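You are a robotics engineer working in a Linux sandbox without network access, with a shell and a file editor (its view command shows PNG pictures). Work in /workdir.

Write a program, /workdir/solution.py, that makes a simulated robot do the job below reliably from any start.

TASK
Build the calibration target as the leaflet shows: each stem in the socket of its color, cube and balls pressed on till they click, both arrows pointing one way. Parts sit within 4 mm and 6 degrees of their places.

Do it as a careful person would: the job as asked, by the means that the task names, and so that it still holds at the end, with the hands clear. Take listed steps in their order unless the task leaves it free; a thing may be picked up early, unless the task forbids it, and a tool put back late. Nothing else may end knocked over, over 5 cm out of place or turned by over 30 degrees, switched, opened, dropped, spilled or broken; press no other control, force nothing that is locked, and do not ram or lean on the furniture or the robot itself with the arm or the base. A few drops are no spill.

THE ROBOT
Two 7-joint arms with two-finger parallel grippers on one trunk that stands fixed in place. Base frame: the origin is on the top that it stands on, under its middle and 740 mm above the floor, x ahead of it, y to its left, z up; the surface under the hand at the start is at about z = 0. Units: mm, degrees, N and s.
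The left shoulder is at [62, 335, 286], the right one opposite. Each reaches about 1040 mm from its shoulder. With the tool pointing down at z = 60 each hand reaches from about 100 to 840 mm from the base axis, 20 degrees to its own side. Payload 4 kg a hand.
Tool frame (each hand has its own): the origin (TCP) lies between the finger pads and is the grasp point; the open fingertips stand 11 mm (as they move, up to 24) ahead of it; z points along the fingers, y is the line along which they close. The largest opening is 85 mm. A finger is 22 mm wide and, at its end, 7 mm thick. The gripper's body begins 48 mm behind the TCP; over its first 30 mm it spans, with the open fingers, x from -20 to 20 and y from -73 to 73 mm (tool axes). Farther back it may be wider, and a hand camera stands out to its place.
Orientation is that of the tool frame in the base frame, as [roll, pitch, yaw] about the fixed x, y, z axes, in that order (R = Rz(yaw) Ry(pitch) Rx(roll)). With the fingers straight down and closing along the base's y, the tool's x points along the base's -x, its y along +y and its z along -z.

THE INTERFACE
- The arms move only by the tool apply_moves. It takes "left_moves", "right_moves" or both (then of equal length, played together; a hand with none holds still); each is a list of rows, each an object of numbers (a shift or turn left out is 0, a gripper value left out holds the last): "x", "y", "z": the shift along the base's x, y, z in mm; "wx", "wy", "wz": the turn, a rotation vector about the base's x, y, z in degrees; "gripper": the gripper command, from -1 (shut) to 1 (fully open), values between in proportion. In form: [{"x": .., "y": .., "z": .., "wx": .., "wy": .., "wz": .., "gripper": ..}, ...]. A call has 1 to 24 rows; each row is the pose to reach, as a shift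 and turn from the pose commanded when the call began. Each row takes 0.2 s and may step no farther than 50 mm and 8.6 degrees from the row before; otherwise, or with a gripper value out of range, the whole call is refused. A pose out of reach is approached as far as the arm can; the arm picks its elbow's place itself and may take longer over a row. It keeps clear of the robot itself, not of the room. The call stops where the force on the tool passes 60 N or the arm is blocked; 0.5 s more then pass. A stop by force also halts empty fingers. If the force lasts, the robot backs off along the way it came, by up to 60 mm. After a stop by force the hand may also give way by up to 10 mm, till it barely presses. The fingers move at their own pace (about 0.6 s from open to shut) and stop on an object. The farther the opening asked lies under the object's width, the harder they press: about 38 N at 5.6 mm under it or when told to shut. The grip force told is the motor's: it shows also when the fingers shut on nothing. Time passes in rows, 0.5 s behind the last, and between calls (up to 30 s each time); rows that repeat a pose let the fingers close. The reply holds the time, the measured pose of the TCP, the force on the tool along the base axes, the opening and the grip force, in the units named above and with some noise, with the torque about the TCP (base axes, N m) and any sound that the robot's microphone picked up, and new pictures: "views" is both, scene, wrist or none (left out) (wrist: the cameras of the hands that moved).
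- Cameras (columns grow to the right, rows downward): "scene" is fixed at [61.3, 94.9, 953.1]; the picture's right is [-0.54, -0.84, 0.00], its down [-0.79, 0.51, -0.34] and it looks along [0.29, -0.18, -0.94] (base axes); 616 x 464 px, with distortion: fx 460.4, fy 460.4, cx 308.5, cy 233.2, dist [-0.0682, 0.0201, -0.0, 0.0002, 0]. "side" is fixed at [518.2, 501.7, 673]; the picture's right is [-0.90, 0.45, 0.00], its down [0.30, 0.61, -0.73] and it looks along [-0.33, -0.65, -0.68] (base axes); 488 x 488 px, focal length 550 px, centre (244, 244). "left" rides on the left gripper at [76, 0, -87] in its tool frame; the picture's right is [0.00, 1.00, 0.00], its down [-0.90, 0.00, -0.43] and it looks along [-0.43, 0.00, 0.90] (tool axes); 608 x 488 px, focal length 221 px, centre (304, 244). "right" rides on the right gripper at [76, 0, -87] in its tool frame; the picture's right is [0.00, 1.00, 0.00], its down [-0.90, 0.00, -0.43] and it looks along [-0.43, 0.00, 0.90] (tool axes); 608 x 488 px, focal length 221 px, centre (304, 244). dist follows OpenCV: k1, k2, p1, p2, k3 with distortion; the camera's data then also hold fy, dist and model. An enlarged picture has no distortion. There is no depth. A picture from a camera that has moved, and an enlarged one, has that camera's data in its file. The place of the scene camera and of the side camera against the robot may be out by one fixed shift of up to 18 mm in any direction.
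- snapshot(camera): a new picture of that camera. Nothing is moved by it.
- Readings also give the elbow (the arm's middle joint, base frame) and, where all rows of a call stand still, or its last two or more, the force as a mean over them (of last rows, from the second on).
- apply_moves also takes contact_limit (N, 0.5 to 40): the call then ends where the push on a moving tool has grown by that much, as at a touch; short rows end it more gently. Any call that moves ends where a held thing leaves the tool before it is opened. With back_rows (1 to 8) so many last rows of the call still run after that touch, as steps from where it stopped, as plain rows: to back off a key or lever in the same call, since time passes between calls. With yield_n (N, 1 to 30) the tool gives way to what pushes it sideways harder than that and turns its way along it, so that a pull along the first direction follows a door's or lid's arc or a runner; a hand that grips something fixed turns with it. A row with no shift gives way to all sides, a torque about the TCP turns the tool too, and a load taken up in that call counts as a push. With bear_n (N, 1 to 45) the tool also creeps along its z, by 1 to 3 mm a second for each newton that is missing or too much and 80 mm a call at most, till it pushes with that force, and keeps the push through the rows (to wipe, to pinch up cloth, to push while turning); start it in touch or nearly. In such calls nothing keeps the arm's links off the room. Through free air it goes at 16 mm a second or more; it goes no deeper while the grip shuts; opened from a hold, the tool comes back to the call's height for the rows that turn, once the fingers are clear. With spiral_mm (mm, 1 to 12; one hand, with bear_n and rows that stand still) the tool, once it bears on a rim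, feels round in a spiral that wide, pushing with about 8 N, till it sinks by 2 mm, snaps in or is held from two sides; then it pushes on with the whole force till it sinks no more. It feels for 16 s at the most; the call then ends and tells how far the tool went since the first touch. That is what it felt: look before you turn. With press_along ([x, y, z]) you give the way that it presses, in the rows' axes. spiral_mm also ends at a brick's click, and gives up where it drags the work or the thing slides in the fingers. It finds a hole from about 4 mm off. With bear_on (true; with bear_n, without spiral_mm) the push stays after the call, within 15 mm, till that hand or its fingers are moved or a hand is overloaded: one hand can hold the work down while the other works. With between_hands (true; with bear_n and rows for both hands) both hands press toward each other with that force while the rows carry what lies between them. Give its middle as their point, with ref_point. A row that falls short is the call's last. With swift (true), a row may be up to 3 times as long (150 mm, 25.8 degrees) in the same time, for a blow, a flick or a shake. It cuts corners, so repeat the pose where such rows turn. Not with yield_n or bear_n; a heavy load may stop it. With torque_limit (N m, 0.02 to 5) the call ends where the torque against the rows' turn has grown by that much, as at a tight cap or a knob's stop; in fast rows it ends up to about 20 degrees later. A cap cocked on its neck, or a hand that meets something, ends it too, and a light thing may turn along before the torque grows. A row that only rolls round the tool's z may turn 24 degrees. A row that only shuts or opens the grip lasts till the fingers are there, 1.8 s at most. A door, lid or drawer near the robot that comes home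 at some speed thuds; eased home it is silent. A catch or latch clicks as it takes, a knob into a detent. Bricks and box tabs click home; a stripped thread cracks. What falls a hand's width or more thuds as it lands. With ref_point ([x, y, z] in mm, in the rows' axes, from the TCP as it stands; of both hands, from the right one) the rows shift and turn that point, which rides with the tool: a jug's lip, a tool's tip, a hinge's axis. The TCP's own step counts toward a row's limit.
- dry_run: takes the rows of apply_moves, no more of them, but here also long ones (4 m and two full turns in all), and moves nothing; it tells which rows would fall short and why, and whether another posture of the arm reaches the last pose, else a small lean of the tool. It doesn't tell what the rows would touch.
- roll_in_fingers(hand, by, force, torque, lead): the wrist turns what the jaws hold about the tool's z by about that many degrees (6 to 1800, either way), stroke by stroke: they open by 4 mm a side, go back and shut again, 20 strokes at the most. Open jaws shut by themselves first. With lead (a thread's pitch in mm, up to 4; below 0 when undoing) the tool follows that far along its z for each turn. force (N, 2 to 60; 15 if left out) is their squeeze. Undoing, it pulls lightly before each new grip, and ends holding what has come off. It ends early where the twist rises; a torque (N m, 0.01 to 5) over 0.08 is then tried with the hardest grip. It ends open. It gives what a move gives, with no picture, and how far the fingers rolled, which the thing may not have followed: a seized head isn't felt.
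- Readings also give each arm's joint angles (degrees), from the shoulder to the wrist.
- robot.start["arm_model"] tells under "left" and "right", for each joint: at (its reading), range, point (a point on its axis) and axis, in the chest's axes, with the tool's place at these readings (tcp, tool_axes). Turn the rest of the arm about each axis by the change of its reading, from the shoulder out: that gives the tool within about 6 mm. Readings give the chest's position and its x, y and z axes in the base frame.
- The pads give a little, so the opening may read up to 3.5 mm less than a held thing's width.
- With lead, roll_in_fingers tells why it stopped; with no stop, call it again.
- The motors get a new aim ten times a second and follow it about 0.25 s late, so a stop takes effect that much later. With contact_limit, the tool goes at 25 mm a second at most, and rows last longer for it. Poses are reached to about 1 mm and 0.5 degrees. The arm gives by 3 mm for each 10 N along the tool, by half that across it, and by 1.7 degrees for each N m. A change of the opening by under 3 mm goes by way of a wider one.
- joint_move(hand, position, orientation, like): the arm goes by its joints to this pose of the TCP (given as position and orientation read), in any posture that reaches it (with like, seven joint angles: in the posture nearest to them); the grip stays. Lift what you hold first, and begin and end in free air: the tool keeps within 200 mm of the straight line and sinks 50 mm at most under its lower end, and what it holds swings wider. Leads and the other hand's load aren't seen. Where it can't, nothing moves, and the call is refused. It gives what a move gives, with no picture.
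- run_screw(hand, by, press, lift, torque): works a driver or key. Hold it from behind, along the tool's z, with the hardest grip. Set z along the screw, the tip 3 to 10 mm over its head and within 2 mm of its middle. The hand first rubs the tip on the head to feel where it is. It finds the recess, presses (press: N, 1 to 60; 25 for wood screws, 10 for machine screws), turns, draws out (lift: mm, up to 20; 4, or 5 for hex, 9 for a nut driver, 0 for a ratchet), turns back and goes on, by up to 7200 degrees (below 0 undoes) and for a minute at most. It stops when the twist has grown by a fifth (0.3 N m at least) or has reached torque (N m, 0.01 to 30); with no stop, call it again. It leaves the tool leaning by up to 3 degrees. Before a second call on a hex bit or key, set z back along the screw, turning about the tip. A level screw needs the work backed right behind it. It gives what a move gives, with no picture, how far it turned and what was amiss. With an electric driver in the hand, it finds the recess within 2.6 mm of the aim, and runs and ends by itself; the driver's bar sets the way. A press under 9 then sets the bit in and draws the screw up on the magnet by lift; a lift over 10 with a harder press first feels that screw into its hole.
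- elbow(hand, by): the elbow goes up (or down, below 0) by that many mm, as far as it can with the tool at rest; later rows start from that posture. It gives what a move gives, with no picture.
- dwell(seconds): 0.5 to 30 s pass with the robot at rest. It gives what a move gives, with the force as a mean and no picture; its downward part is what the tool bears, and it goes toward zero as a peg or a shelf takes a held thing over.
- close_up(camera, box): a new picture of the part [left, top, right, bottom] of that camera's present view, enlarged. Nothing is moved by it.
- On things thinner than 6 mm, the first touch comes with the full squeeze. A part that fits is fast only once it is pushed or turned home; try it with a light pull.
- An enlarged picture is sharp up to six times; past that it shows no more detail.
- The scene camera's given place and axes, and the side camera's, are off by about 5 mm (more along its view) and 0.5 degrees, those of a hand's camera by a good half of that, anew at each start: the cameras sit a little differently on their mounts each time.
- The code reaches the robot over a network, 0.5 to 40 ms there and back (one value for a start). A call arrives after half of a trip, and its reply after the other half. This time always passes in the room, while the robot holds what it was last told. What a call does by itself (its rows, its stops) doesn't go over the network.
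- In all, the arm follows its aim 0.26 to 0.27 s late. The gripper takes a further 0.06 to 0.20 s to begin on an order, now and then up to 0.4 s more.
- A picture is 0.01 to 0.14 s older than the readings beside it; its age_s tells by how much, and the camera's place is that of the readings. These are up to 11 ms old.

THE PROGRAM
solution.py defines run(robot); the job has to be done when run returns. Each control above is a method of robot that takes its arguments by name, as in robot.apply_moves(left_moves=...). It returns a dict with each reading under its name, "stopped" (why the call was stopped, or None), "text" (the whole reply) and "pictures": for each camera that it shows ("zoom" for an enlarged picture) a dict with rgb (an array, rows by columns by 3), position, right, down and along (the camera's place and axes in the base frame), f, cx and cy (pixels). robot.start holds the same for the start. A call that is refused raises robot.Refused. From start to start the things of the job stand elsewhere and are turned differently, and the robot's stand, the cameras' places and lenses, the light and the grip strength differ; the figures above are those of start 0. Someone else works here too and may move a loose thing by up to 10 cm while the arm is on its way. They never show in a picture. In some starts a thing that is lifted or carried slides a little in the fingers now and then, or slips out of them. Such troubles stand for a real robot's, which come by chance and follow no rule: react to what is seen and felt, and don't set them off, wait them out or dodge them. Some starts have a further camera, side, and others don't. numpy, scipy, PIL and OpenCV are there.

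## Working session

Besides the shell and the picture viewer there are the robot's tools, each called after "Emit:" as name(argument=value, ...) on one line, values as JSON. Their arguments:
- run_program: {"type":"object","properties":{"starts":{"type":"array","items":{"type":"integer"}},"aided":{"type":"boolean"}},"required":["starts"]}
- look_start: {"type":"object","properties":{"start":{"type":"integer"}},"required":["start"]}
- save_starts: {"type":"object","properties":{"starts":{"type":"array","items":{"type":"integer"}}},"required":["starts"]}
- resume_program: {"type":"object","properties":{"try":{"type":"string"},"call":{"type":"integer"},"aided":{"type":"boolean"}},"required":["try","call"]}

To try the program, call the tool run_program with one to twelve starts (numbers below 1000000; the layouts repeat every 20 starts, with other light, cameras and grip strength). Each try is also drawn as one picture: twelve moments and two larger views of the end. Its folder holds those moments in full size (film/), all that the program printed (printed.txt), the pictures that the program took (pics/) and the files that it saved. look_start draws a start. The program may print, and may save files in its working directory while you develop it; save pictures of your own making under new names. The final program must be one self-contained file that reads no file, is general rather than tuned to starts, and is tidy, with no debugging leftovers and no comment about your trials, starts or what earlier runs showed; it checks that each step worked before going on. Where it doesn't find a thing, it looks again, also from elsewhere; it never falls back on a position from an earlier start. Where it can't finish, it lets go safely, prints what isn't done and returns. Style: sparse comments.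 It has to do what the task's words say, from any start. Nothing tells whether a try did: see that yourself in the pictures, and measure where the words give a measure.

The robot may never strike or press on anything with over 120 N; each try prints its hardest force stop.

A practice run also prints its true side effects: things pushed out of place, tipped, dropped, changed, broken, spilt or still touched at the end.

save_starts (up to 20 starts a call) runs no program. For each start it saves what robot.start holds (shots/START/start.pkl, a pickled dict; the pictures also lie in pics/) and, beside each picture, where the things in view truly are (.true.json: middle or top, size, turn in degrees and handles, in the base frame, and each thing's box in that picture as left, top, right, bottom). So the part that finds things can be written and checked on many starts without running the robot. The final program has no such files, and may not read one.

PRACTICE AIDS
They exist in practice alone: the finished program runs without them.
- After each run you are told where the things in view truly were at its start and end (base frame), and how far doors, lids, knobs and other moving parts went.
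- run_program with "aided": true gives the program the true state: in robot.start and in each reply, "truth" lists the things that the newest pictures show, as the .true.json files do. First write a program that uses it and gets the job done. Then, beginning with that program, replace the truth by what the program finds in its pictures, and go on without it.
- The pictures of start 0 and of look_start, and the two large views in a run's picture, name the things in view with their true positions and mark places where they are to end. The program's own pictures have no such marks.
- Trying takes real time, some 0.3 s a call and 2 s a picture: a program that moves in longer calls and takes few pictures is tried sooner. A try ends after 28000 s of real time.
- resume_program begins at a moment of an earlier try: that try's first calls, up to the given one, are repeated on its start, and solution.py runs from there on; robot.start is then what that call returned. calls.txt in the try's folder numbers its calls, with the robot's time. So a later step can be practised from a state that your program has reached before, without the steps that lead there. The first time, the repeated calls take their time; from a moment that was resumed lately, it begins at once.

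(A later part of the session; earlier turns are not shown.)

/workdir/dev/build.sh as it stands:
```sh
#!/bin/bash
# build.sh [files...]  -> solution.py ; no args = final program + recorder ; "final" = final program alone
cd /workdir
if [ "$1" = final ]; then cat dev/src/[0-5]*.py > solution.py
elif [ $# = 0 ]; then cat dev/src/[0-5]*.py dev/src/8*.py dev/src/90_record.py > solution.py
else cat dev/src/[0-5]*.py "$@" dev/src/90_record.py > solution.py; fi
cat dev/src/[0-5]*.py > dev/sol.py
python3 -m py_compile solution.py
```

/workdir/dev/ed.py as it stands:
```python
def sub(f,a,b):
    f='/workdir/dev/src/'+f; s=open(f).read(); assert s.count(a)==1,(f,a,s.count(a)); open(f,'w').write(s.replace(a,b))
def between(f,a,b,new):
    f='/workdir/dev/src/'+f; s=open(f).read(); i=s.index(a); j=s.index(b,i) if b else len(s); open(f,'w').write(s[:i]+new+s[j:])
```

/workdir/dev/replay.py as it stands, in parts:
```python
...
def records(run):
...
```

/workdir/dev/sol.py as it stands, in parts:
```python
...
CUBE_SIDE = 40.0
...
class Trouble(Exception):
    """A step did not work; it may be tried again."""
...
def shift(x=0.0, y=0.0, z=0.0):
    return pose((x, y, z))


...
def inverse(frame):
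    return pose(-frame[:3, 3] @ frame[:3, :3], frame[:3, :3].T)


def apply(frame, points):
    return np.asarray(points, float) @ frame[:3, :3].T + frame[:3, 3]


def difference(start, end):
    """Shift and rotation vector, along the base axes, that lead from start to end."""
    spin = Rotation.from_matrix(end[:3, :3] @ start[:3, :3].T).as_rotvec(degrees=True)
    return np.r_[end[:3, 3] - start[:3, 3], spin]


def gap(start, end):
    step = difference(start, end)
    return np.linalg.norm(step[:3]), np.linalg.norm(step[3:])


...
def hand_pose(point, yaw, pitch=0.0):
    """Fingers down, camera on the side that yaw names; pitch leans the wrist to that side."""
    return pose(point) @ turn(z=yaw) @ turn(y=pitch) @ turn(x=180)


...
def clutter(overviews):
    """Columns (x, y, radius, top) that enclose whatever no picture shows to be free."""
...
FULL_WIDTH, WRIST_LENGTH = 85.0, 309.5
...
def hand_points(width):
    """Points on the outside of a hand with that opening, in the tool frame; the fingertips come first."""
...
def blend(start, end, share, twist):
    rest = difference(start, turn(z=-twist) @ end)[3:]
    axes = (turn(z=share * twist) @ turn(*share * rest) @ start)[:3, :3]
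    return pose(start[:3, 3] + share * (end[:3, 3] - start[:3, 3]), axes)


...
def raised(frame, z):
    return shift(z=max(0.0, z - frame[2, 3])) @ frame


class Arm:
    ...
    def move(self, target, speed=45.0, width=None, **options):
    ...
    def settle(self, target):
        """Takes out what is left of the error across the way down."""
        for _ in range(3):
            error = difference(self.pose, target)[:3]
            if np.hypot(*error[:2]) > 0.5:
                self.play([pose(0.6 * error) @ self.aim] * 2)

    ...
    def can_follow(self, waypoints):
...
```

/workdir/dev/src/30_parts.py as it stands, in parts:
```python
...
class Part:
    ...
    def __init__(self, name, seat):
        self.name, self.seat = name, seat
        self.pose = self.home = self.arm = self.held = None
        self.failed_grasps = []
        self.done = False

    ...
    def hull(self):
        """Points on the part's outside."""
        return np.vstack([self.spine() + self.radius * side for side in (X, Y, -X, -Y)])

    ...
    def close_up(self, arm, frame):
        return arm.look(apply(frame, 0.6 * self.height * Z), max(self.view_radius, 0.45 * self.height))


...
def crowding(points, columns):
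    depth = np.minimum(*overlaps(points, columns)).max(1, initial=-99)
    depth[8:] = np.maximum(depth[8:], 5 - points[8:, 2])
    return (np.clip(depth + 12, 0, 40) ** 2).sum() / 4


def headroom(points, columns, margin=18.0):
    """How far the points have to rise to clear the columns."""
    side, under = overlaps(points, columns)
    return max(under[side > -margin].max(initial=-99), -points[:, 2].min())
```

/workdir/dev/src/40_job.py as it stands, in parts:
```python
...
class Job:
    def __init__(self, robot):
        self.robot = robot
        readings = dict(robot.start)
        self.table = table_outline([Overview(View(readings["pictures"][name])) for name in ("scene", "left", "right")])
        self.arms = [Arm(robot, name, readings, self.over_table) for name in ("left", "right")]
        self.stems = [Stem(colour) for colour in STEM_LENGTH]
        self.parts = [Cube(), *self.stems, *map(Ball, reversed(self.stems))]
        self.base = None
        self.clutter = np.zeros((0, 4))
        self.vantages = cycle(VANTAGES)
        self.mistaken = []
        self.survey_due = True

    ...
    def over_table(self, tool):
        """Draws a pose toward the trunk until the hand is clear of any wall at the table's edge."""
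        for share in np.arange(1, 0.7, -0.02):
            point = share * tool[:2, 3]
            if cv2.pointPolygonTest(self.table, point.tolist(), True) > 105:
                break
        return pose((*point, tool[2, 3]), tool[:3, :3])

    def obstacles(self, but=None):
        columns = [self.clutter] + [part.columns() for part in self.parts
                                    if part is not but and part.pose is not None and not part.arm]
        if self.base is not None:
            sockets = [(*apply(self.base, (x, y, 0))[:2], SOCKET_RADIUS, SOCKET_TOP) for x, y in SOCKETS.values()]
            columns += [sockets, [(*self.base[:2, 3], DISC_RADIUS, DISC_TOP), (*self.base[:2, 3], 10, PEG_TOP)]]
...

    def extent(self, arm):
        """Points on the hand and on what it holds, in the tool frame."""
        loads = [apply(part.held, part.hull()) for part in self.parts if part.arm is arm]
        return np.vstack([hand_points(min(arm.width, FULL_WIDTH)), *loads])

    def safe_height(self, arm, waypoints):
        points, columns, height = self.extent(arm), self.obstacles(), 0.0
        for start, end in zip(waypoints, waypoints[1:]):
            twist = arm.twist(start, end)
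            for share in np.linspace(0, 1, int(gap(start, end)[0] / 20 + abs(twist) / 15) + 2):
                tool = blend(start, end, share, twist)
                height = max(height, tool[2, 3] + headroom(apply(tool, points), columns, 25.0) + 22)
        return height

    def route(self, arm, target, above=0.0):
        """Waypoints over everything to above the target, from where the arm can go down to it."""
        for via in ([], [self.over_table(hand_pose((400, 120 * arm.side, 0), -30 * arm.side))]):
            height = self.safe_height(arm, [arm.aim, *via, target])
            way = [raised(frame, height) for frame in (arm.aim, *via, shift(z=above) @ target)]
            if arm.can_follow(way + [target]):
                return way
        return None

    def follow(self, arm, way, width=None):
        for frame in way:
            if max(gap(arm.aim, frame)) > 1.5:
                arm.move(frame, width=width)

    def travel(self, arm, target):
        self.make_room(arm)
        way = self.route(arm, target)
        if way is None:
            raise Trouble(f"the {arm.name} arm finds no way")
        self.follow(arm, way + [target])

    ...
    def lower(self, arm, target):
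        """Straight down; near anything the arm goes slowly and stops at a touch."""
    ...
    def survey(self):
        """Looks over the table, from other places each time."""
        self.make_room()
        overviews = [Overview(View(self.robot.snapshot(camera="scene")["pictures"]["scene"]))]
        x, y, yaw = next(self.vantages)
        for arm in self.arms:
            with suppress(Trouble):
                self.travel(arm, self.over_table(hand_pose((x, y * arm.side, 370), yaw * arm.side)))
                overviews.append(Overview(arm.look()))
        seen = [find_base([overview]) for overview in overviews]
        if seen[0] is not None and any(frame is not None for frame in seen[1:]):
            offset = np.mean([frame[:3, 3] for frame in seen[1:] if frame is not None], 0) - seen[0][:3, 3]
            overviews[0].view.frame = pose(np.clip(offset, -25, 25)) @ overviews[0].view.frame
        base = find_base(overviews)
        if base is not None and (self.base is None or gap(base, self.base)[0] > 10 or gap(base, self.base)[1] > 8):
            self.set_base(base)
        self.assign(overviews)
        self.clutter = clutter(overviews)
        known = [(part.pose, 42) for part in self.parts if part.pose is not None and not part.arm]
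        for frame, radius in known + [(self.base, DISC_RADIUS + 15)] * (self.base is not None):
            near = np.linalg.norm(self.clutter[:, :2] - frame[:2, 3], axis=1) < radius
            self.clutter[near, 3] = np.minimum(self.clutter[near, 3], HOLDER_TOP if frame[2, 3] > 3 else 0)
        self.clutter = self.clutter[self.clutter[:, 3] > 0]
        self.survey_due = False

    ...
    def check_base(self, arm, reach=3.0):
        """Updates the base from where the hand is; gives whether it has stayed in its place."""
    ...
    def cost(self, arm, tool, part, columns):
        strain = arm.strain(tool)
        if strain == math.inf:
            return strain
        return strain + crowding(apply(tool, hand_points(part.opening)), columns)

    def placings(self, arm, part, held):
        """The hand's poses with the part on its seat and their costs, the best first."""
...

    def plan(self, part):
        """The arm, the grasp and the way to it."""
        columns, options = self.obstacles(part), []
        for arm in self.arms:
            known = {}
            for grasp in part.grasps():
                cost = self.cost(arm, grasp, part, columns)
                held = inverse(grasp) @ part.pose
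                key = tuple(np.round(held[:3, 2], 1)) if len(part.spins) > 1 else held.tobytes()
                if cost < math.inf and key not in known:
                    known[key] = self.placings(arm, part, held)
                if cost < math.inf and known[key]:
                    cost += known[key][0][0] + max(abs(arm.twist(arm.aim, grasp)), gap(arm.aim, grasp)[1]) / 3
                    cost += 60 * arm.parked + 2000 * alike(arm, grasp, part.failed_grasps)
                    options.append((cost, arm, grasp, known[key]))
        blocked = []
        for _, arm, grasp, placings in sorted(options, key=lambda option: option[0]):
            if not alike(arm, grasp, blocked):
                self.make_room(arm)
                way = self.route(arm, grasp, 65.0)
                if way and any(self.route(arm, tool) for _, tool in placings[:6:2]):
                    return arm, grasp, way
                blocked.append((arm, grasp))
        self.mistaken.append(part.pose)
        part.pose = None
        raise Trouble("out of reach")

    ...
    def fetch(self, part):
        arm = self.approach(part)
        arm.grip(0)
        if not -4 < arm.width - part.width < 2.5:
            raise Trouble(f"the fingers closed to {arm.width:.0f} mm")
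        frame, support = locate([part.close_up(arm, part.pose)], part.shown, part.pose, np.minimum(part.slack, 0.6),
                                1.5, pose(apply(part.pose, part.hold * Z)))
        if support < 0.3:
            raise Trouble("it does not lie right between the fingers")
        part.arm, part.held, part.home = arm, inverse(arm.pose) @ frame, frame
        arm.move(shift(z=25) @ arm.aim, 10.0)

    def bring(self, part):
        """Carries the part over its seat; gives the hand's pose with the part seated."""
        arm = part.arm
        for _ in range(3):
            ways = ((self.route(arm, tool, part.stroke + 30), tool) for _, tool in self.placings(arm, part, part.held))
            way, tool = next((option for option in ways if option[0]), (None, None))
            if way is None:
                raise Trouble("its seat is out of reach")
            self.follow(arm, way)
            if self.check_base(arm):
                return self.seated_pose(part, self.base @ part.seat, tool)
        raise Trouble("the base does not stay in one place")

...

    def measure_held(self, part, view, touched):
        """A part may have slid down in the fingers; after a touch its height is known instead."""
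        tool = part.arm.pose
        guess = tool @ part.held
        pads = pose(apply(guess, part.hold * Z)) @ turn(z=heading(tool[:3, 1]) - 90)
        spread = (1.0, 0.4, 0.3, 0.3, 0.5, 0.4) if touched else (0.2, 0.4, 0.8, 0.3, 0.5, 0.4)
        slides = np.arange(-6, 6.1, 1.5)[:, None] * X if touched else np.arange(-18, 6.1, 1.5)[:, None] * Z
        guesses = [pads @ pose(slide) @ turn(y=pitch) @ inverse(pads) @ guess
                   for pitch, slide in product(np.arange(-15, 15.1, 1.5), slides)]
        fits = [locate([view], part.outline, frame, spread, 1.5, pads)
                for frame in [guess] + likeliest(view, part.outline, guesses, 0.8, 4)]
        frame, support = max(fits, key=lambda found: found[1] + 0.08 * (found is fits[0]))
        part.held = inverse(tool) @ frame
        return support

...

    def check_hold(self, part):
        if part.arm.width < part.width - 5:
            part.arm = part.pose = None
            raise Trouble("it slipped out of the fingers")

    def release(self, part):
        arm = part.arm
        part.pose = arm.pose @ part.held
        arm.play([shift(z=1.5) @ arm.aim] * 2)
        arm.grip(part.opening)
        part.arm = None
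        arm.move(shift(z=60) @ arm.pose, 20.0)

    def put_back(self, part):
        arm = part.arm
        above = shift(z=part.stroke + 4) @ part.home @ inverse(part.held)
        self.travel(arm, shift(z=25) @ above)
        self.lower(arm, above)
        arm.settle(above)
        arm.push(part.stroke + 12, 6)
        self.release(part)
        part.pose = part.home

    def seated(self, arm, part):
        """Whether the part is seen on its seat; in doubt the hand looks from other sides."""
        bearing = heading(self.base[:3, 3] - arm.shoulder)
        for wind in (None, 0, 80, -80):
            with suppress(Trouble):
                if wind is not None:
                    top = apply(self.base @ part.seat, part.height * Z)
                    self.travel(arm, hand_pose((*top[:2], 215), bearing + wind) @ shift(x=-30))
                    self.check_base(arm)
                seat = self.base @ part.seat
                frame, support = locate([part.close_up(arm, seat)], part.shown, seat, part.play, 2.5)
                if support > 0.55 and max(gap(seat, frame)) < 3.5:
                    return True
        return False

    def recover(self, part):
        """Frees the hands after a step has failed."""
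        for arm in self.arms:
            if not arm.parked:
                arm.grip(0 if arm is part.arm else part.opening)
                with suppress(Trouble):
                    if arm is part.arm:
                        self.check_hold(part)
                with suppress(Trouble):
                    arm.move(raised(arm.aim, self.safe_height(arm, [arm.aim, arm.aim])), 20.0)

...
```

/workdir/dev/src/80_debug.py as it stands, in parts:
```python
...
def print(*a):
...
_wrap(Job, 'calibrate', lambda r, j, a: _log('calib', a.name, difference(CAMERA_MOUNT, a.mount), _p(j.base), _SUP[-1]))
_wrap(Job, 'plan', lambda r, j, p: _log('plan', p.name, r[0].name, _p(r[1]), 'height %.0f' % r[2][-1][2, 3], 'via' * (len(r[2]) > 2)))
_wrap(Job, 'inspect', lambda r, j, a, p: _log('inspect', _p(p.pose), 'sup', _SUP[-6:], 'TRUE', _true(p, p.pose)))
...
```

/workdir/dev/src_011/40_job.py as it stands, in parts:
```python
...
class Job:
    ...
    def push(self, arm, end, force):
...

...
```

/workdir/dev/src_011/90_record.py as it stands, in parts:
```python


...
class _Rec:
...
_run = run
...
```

```bash
cd /workdir; for d in runs/012* runs/013*; do echo "== $d"; grep -E 'fetched|held moved' $d/log.txt | python3 -c "
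import sys,re
for l in sys.stdin:
    t=[float(x) for x in re.findall(r'-?\d+\.\d*',l.split('TRUE')[1])]
    if not t: continue
    if 'fetched' in l: t[2]-=25
    if max(map(abs,t))>1.5: print(l.strip()[:40], '...', t)"; done; grep -n "" runs/013_start7/calls.txt | awk '$2>309 && $2<332' | cut -c1-80 | tr '\n' ';'
```

```text
== runs/012_start2
[201] fetched [ 0.   2.4  0.  -0.   0.2  ... [-1.0, -2.2, -1.0]
[205] held moved [ 0.2 -0.   2.7] [ 0.   ... [2.0, 0.2, 0.2]
[210] held moved [ 3.4 -0.1 -0.1] [-0.   ... [2.6, 0.6, -0.6]
== runs/012_start3
[145] held moved [ 0.1 -0.   0.5] [-0.1  ... [0.2, 0.3, 1.8]
[176] held moved [-0.4 -0.1  2.5] [-0.2  ... [0.0, 0.3, 2.7]
[230] fetched [ 0.4 -0.3  0.   0.1  0.3  ... [-1.7, 1.0, 0.0]
[278] fetched [-0.4 -0.2  0.   0.  -0.   ... [1.6, 0.9, 0.5]
[386] fetched [-1.1 -0.5  0.   0.  -0.   ... [1.8, 0.3, 0.5]
== runs/013_start10
[256] fetched [-0.1  0.2  0.  -0.  -0.   ... [1.7, -1.5, 1.5]
== runs/013_start11
== runs/013_start4
== runs/013_start5
[84] fetched [ 0.2 -0.1 -0.  -0.   0.  - ... [0.8, -1.1, -4.0]
[88] held moved [-0.  -0.   4.2] [-0.    ... [0.1, 0.4, 3.1]
[147] fetched [ 0.5 -0.  -0.   0.  -0.1  ... [-0.8, 2.1, 0.0]
[153] held moved [-0.1  0.   3. ] [-0.   ... [-0.6, 0.2, 3.4]
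[181] held moved [ 0.  -0.   1.5] [0.1 0 ... [0.2, -0.0, 1.6]
[202] fetched [-0.1 -0.8  0.   0.3  0.2  ... [-0.7, -0.1, 2.0]
== runs/013_start6
[144] held moved [ 0.1 -0.   1. ] [ 0.1  ... [0.7, 0.4, 1.7]
== runs/013_start7
[291] fetched [ 0.1 -0.2  0.  -0.  -0.   ... [-0.6, -1.7, 0.5]
[320] fetched [ 0.5 -0.2  0.  -0.  -0.   ... [0.4, 4.7, -21.5]
[324] held moved [-0.   0.  12.3] [ 0.   ... [-5.1, 0.0, 22.9]
== runs/013_start8
== runs/013_start9
[299] fetched [ 0.2  0.2  0.   0.  -0.   ... [1.8, -0.4, -0.5]
289:289 309.4 s apply_moves;290:290 310.9 s apply_moves;291:291 310.9 s snapshot;292:292 311.1 s close_up;293:293 311.6 s dry_run;294:294 311.6 s dry_run;295:295 312.9 s apply_moves;296:296 315.3 s apply_moves;297:297 316.2 s apply_moves;298:298 317.1 s apply_moves;299:299 318.5 s apply_moves;300:300 318.5 s close_up;301:301 320.1 s apply_moves;302:302 320.1 s dry_run;303:303 321.8 s apply_moves;304:304 323.4 s apply_moves;305:305 323.4 s snapshot;306:306 324.1 s apply_moves;307:307 324.1 s close_up;308:308 325.6 s apply_moves;309:309 326.6 s apply_moves;310:310 327.3 s apply_moves;311:311 327.3 s dry_run;312:312 328.9 s apply_moves;313:313 329.9 s apply_moves;314:314 331.2 s apply_moves;
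```

```bash
cd /workdir/dev; python3 - <<'E'
from replay import *
d,recs=records('/workdir/runs/013_start7')
for i,(n,kw,r) in enumerate(recs):
    if n=='apply_moves' and 314<r['time']<331:
        b=[(t['centre'],t['tilt']) for t in r.get('truth',[]) if t['name']=='marker ball' and t['centre'][0]>370]
        print(i,r['time'],len(kw['left_moves']),r['left_position'],r['left_width'],r['left_grasp_force'],r['left_wrist_force'])
    elif n in('close_up','snapshot') and 314<recs[i-1][2].get('time',0)<331:
        print('   ',[(t['centre'],t['tilt']) for t in r.get('truth',[]) if t['name']=='marker ball' and t['centre'][0]>370])
E
```

```text
296 315.3 9 [384.7, -133.9, 27.8] 48.0 0.0 [-0.3, 0.5, 0.4]
297 316.2 2 [384.8, -134.0, 28.3] 48.0 0.1 [-0.1, 0.0, 0.7]
298 317.1 2 [385.5, -134.5, 27.0] 48.0 0.0 [0.0, 1.0, 0.2]
299 318.5 2 [385.4, -135.5, 27.3] 23.5 28.8 [-0.3, -0.5, 0.5]
    [([403.0, 62.0, 88.0], 0), ([385.0, -135.0, 16.0], 1)]
301 320.1 5 [385.9, -136.1, 53.1] 17.1 28.7 [-0.5, -0.3, -0.6]
303 321.8 6 [386.3, -136.4, 190.3] 17.1 28.7 [-0.5, 0.7, -0.1]
304 323.4 5 [417.4, -26.5, 197.9] 17.1 29.2 [-0.2, -1.3, -0.2]
    [([403.0, 62.0, 88.0], 0), ([418.0, -20.0, 163.0], 0)]
306 324.1 1 [417.5, -24.9, 191.7] 17.1 28.8 [0.5, 0.8, 0.7]
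    [([403.0, 62.0, 88.0], 0), ([418.0, -19.0, 157.0], 0)]
308 325.6 4 [416.9, -25.5, 190.1] 17.1 28.2 [0.1, -0.6, -0.1]
309 326.6 2 [417.0, -25.3, 190.1] 17.1 28.7 [-1.1, 0.8, -0.2]
310 327.3 1 [417.0, -25.3, 190.1] 17.1 29.0 [0.5, -0.3, 1.1]
312 328.9 5 [417.0, -26.1, 302.0] 17.1 28.7 [0.4, -0.4, 0.3]
313 329.9 12 [419.0, 11.0, 308.6] 0.1 22.3 [2.8, 1.8, 1.2]
```

```bash
cd /workdir/dev; ./build.sh; cat t6.py; python3 t6.py 013_start8 013_start4 013_start9 012_start3 013_start6 013_start11 2>&1 | tail -5
```

```text
from viz import *
from replay import *
import sys
def topmap(cols):
    im=np.zeros((450,640,3),np.uint8)
    for x,y,r,t in sorted(cols.tolist(),key=lambda c:c[3]):
        c=cv2.applyColorMap(np.uint8([[min(255,t*.94)]]),cv2.COLORMAP_TURBO)[0,0][::-1].tolist()
        cv2.circle(im,(int(320-y/2),int(350-x/2)),int(r/2),c,-1)
    for x,y,r in ((0,0,10),(62,335,50),(62,-335,50)): cv2.circle(im,(int(320-y/2),int(350-x/2)),r//2,(255,255,255),1)
    return im
if __name__=='__main__':
    ims=[]
    for a in sys.argv[1:]:
        m=replay('/workdir/runs/'+a,24)
        ims+=[m.VIEWS[2].rgb,m.VIEWS[1].rgb,topmap(m.job.obstacles())]
    sheet(ims,3,scale=.85)
Traceback (most recent call last):
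  File "/workdir/dev/t6.py", line 15, in <module>
    ims+=[m.VIEWS[2].rgb,m.VIEWS[1].rgb,topmap(m.job.obstacles())]
          ~~~~~~~^^^
IndexError: list index out of range
```

View /workdir/dev/m.png

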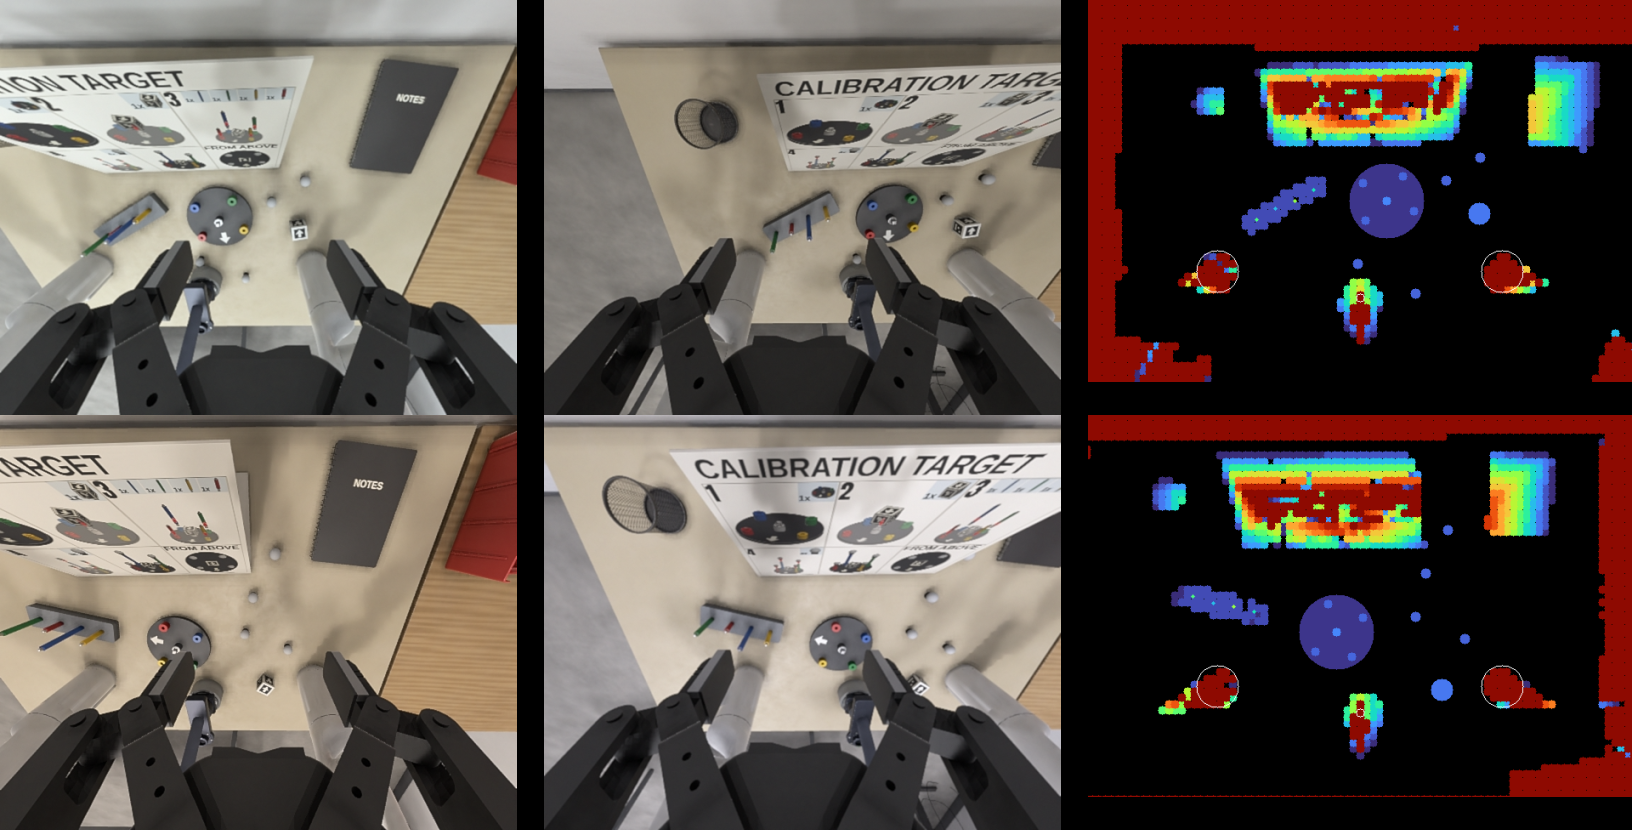

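```bash
cd /workdir/dev; cp -r src src_017; python3 - <<'E'
from ed import *
f='40_job.py'
between(f,'    def extent(self, arm):','    def follow(self, arm, way', '''    def extent(self, arm):
        """Points on the hand and on what it holds, in the tool frame."""
        loads = [apply(part.held, part.hull()) for part in self.parts if part.arm is arm]
        return np.vstack([hand_points(min(arm.width, FULL_WIDTH)), *loads])

    def safe_height(self, arm, points, start, end):
        columns, twist, height = self.obstacles(), arm.twist(start, end), 0.0
        for share in np.linspace(0, 1, int(gap(start, end)[0] / 20 + abs(twist) / 15) + 2):
            tool = blend(start, end, share, twist)
            height = max(height, tool[2, 3] + headroom(apply(tool, points), columns, 25.0) + 22)
        return height

    def detours(self, arm, start, end):
        """Places to go by, for turning the hand away from the robot's body."""
        leave, enter = ([shift(x=250 - frame[0, 3]) @ frame] * int(frame[0, 3] < 230) for frame in (start, end))
        hub = [self.over_table(hand_pose((400, 120 * arm.side, 0), -30 * arm.side))]
        yield []
        yield from filter(None, (enter, leave, leave and enter and leave + enter, hub, leave + hub + enter))

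    def route(self, arm, target, above=0.0, before=(), points=None):
        """Waypoints over everything to above the target, from where the arm can go down to it."""
        start = before[-1] if before else arm.aim
        points = self.extent(arm) if points is None else points
        for detour in self.detours(arm, start, target):
            way = [start]
            for stop in detour + [shift(z=above) @ target]:
                height = self.safe_height(arm, points, way[-1], stop)
                way += [raised(way[-1], height)] * int(height > way[-1][2, 3] + 1) + [raised(stop, height)]
            if arm.can_follow([*before, *way[1:], target]):
                return way[1:]
        return None

''')
sub(f,'''        self.clutter = np.zeros((0, 4))
''','''        self.clutter = self.body = np.zeros((0, 4))
''')
sub(f,'''        self.clutter = self.clutter[self.clutter[:, 3] > 0]
''','''        # The arms keep clear of the robot's own body by themselves.
        trunk = np.array([(-30, 0)] + [arm.shoulder[:2] for arm in self.arms])
        own = np.linalg.norm(self.clutter[:, None, :2] - trunk, axis=-1).min(1) < 105
        self.body = self.clutter[own & (self.clutter[:, 3] > CUBE_SIDE)] + (0, 0, 8, 0)
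        self.clutter[own, 3] = np.minimum(self.clutter[own, 3], CUBE_SIDE)
        self.clutter = self.clutter[self.clutter[:, 3] > 0]
''')
sub(f,'''        return strain + crowding(apply(tool, hand_points(part.opening)), columns)''',
'''        points = apply(tool, hand_points(part.opening))
        return strain + crowding(points, columns) + crowding(points, self.body)''')
sub(f,'''                if way and any(self.route(arm, tool) for _, tool in placings[:6:2]):
''','''                loaded = np.vstack([hand_points(part.width), apply(inverse(grasp) @ part.pose, part.hull())])
                if way and any(self.route(arm, tool, part.stroke + 30, way + [grasp], loaded)
                               for _, tool in placings[:6:2]):
''')
sub(f,'''self.safe_height(arm, [arm.aim, arm.aim])''','''self.safe_height(arm, self.extent(arm), arm.aim, arm.aim)''')

sub(f,'''        part.arm, part.held, part.home = arm, inverse(arm.pose) @ frame, frame
        arm.move(shift(z=25) @ arm.aim, 10.0)
''','''        part.arm, part.held, part.home, part.gripped = arm, inverse(arm.pose) @ frame, frame, arm.width
        arm.move(shift(z=25) @ arm.aim, 10.0)
        self.check_hold(part)
        expected = arm.pose @ part.held
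        support = self.measure_held(part, part.close_up(arm, shift(z=-8) @ expected))
        if support < 0.3 or gap(expected, arm.pose @ part.held)[0] > 7:
            self.put_back(part)
            raise Trouble("it slid in the fingers")
''')
sub(f,'''            self.follow(arm, way)
            if self.check_base(arm):''','''            self.follow(arm, way)
            self.check_hold(part)
            if self.check_base(arm):''')
sub(f,'def measure_held(self, part, view, touched):','def measure_held(self, part, view, touched=False):')
sub(f,'np.arange(-18, 6.1, 1.5)[:, None] * Z','np.arange(-27, 6.1, 1.5)[:, None] * Z')
between(f,'    def check_hold(self, part):','    def release(self','''    def check_hold(self, part):
        if part.arm.width < 3:
            part.arm = part.pose = None
            raise Trouble("it slipped out of the fingers")
        if part.arm.width < part.gripped - 1.5:
            part.held = inverse(part.arm.pose) @ shift(z=-22) @ part.arm.pose @ part.held
            self.put_back(part)
            raise Trouble("it slid to the fingertips")

''')
between(f,'    def put_back(self, part):','    def seated(self','''    def put_back(self, part):
        arm, tool = part.arm, part.home @ inverse(part.held)
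        if np.hypot(*difference(arm.pose, tool)[:2]) > 4:
            above = shift(z=part.stroke + 4) @ tool
            self.travel(arm, shift(z=25) @ above)
            self.lower(arm, above)
            arm.settle(above)
        arm.push(part.stroke + 30, 5)
        self.release(part)
        part.pose = part.home

''')
sub('30_parts.py','self.pose = self.home = self.arm = self.held = None','self.pose = self.home = self.arm = self.held = self.gripped = None')
sub('80_debug.py',"'via' * (len(r[2]) > 2)","len(r[2])")
E
./build.sh
```

```text
(no output)
```

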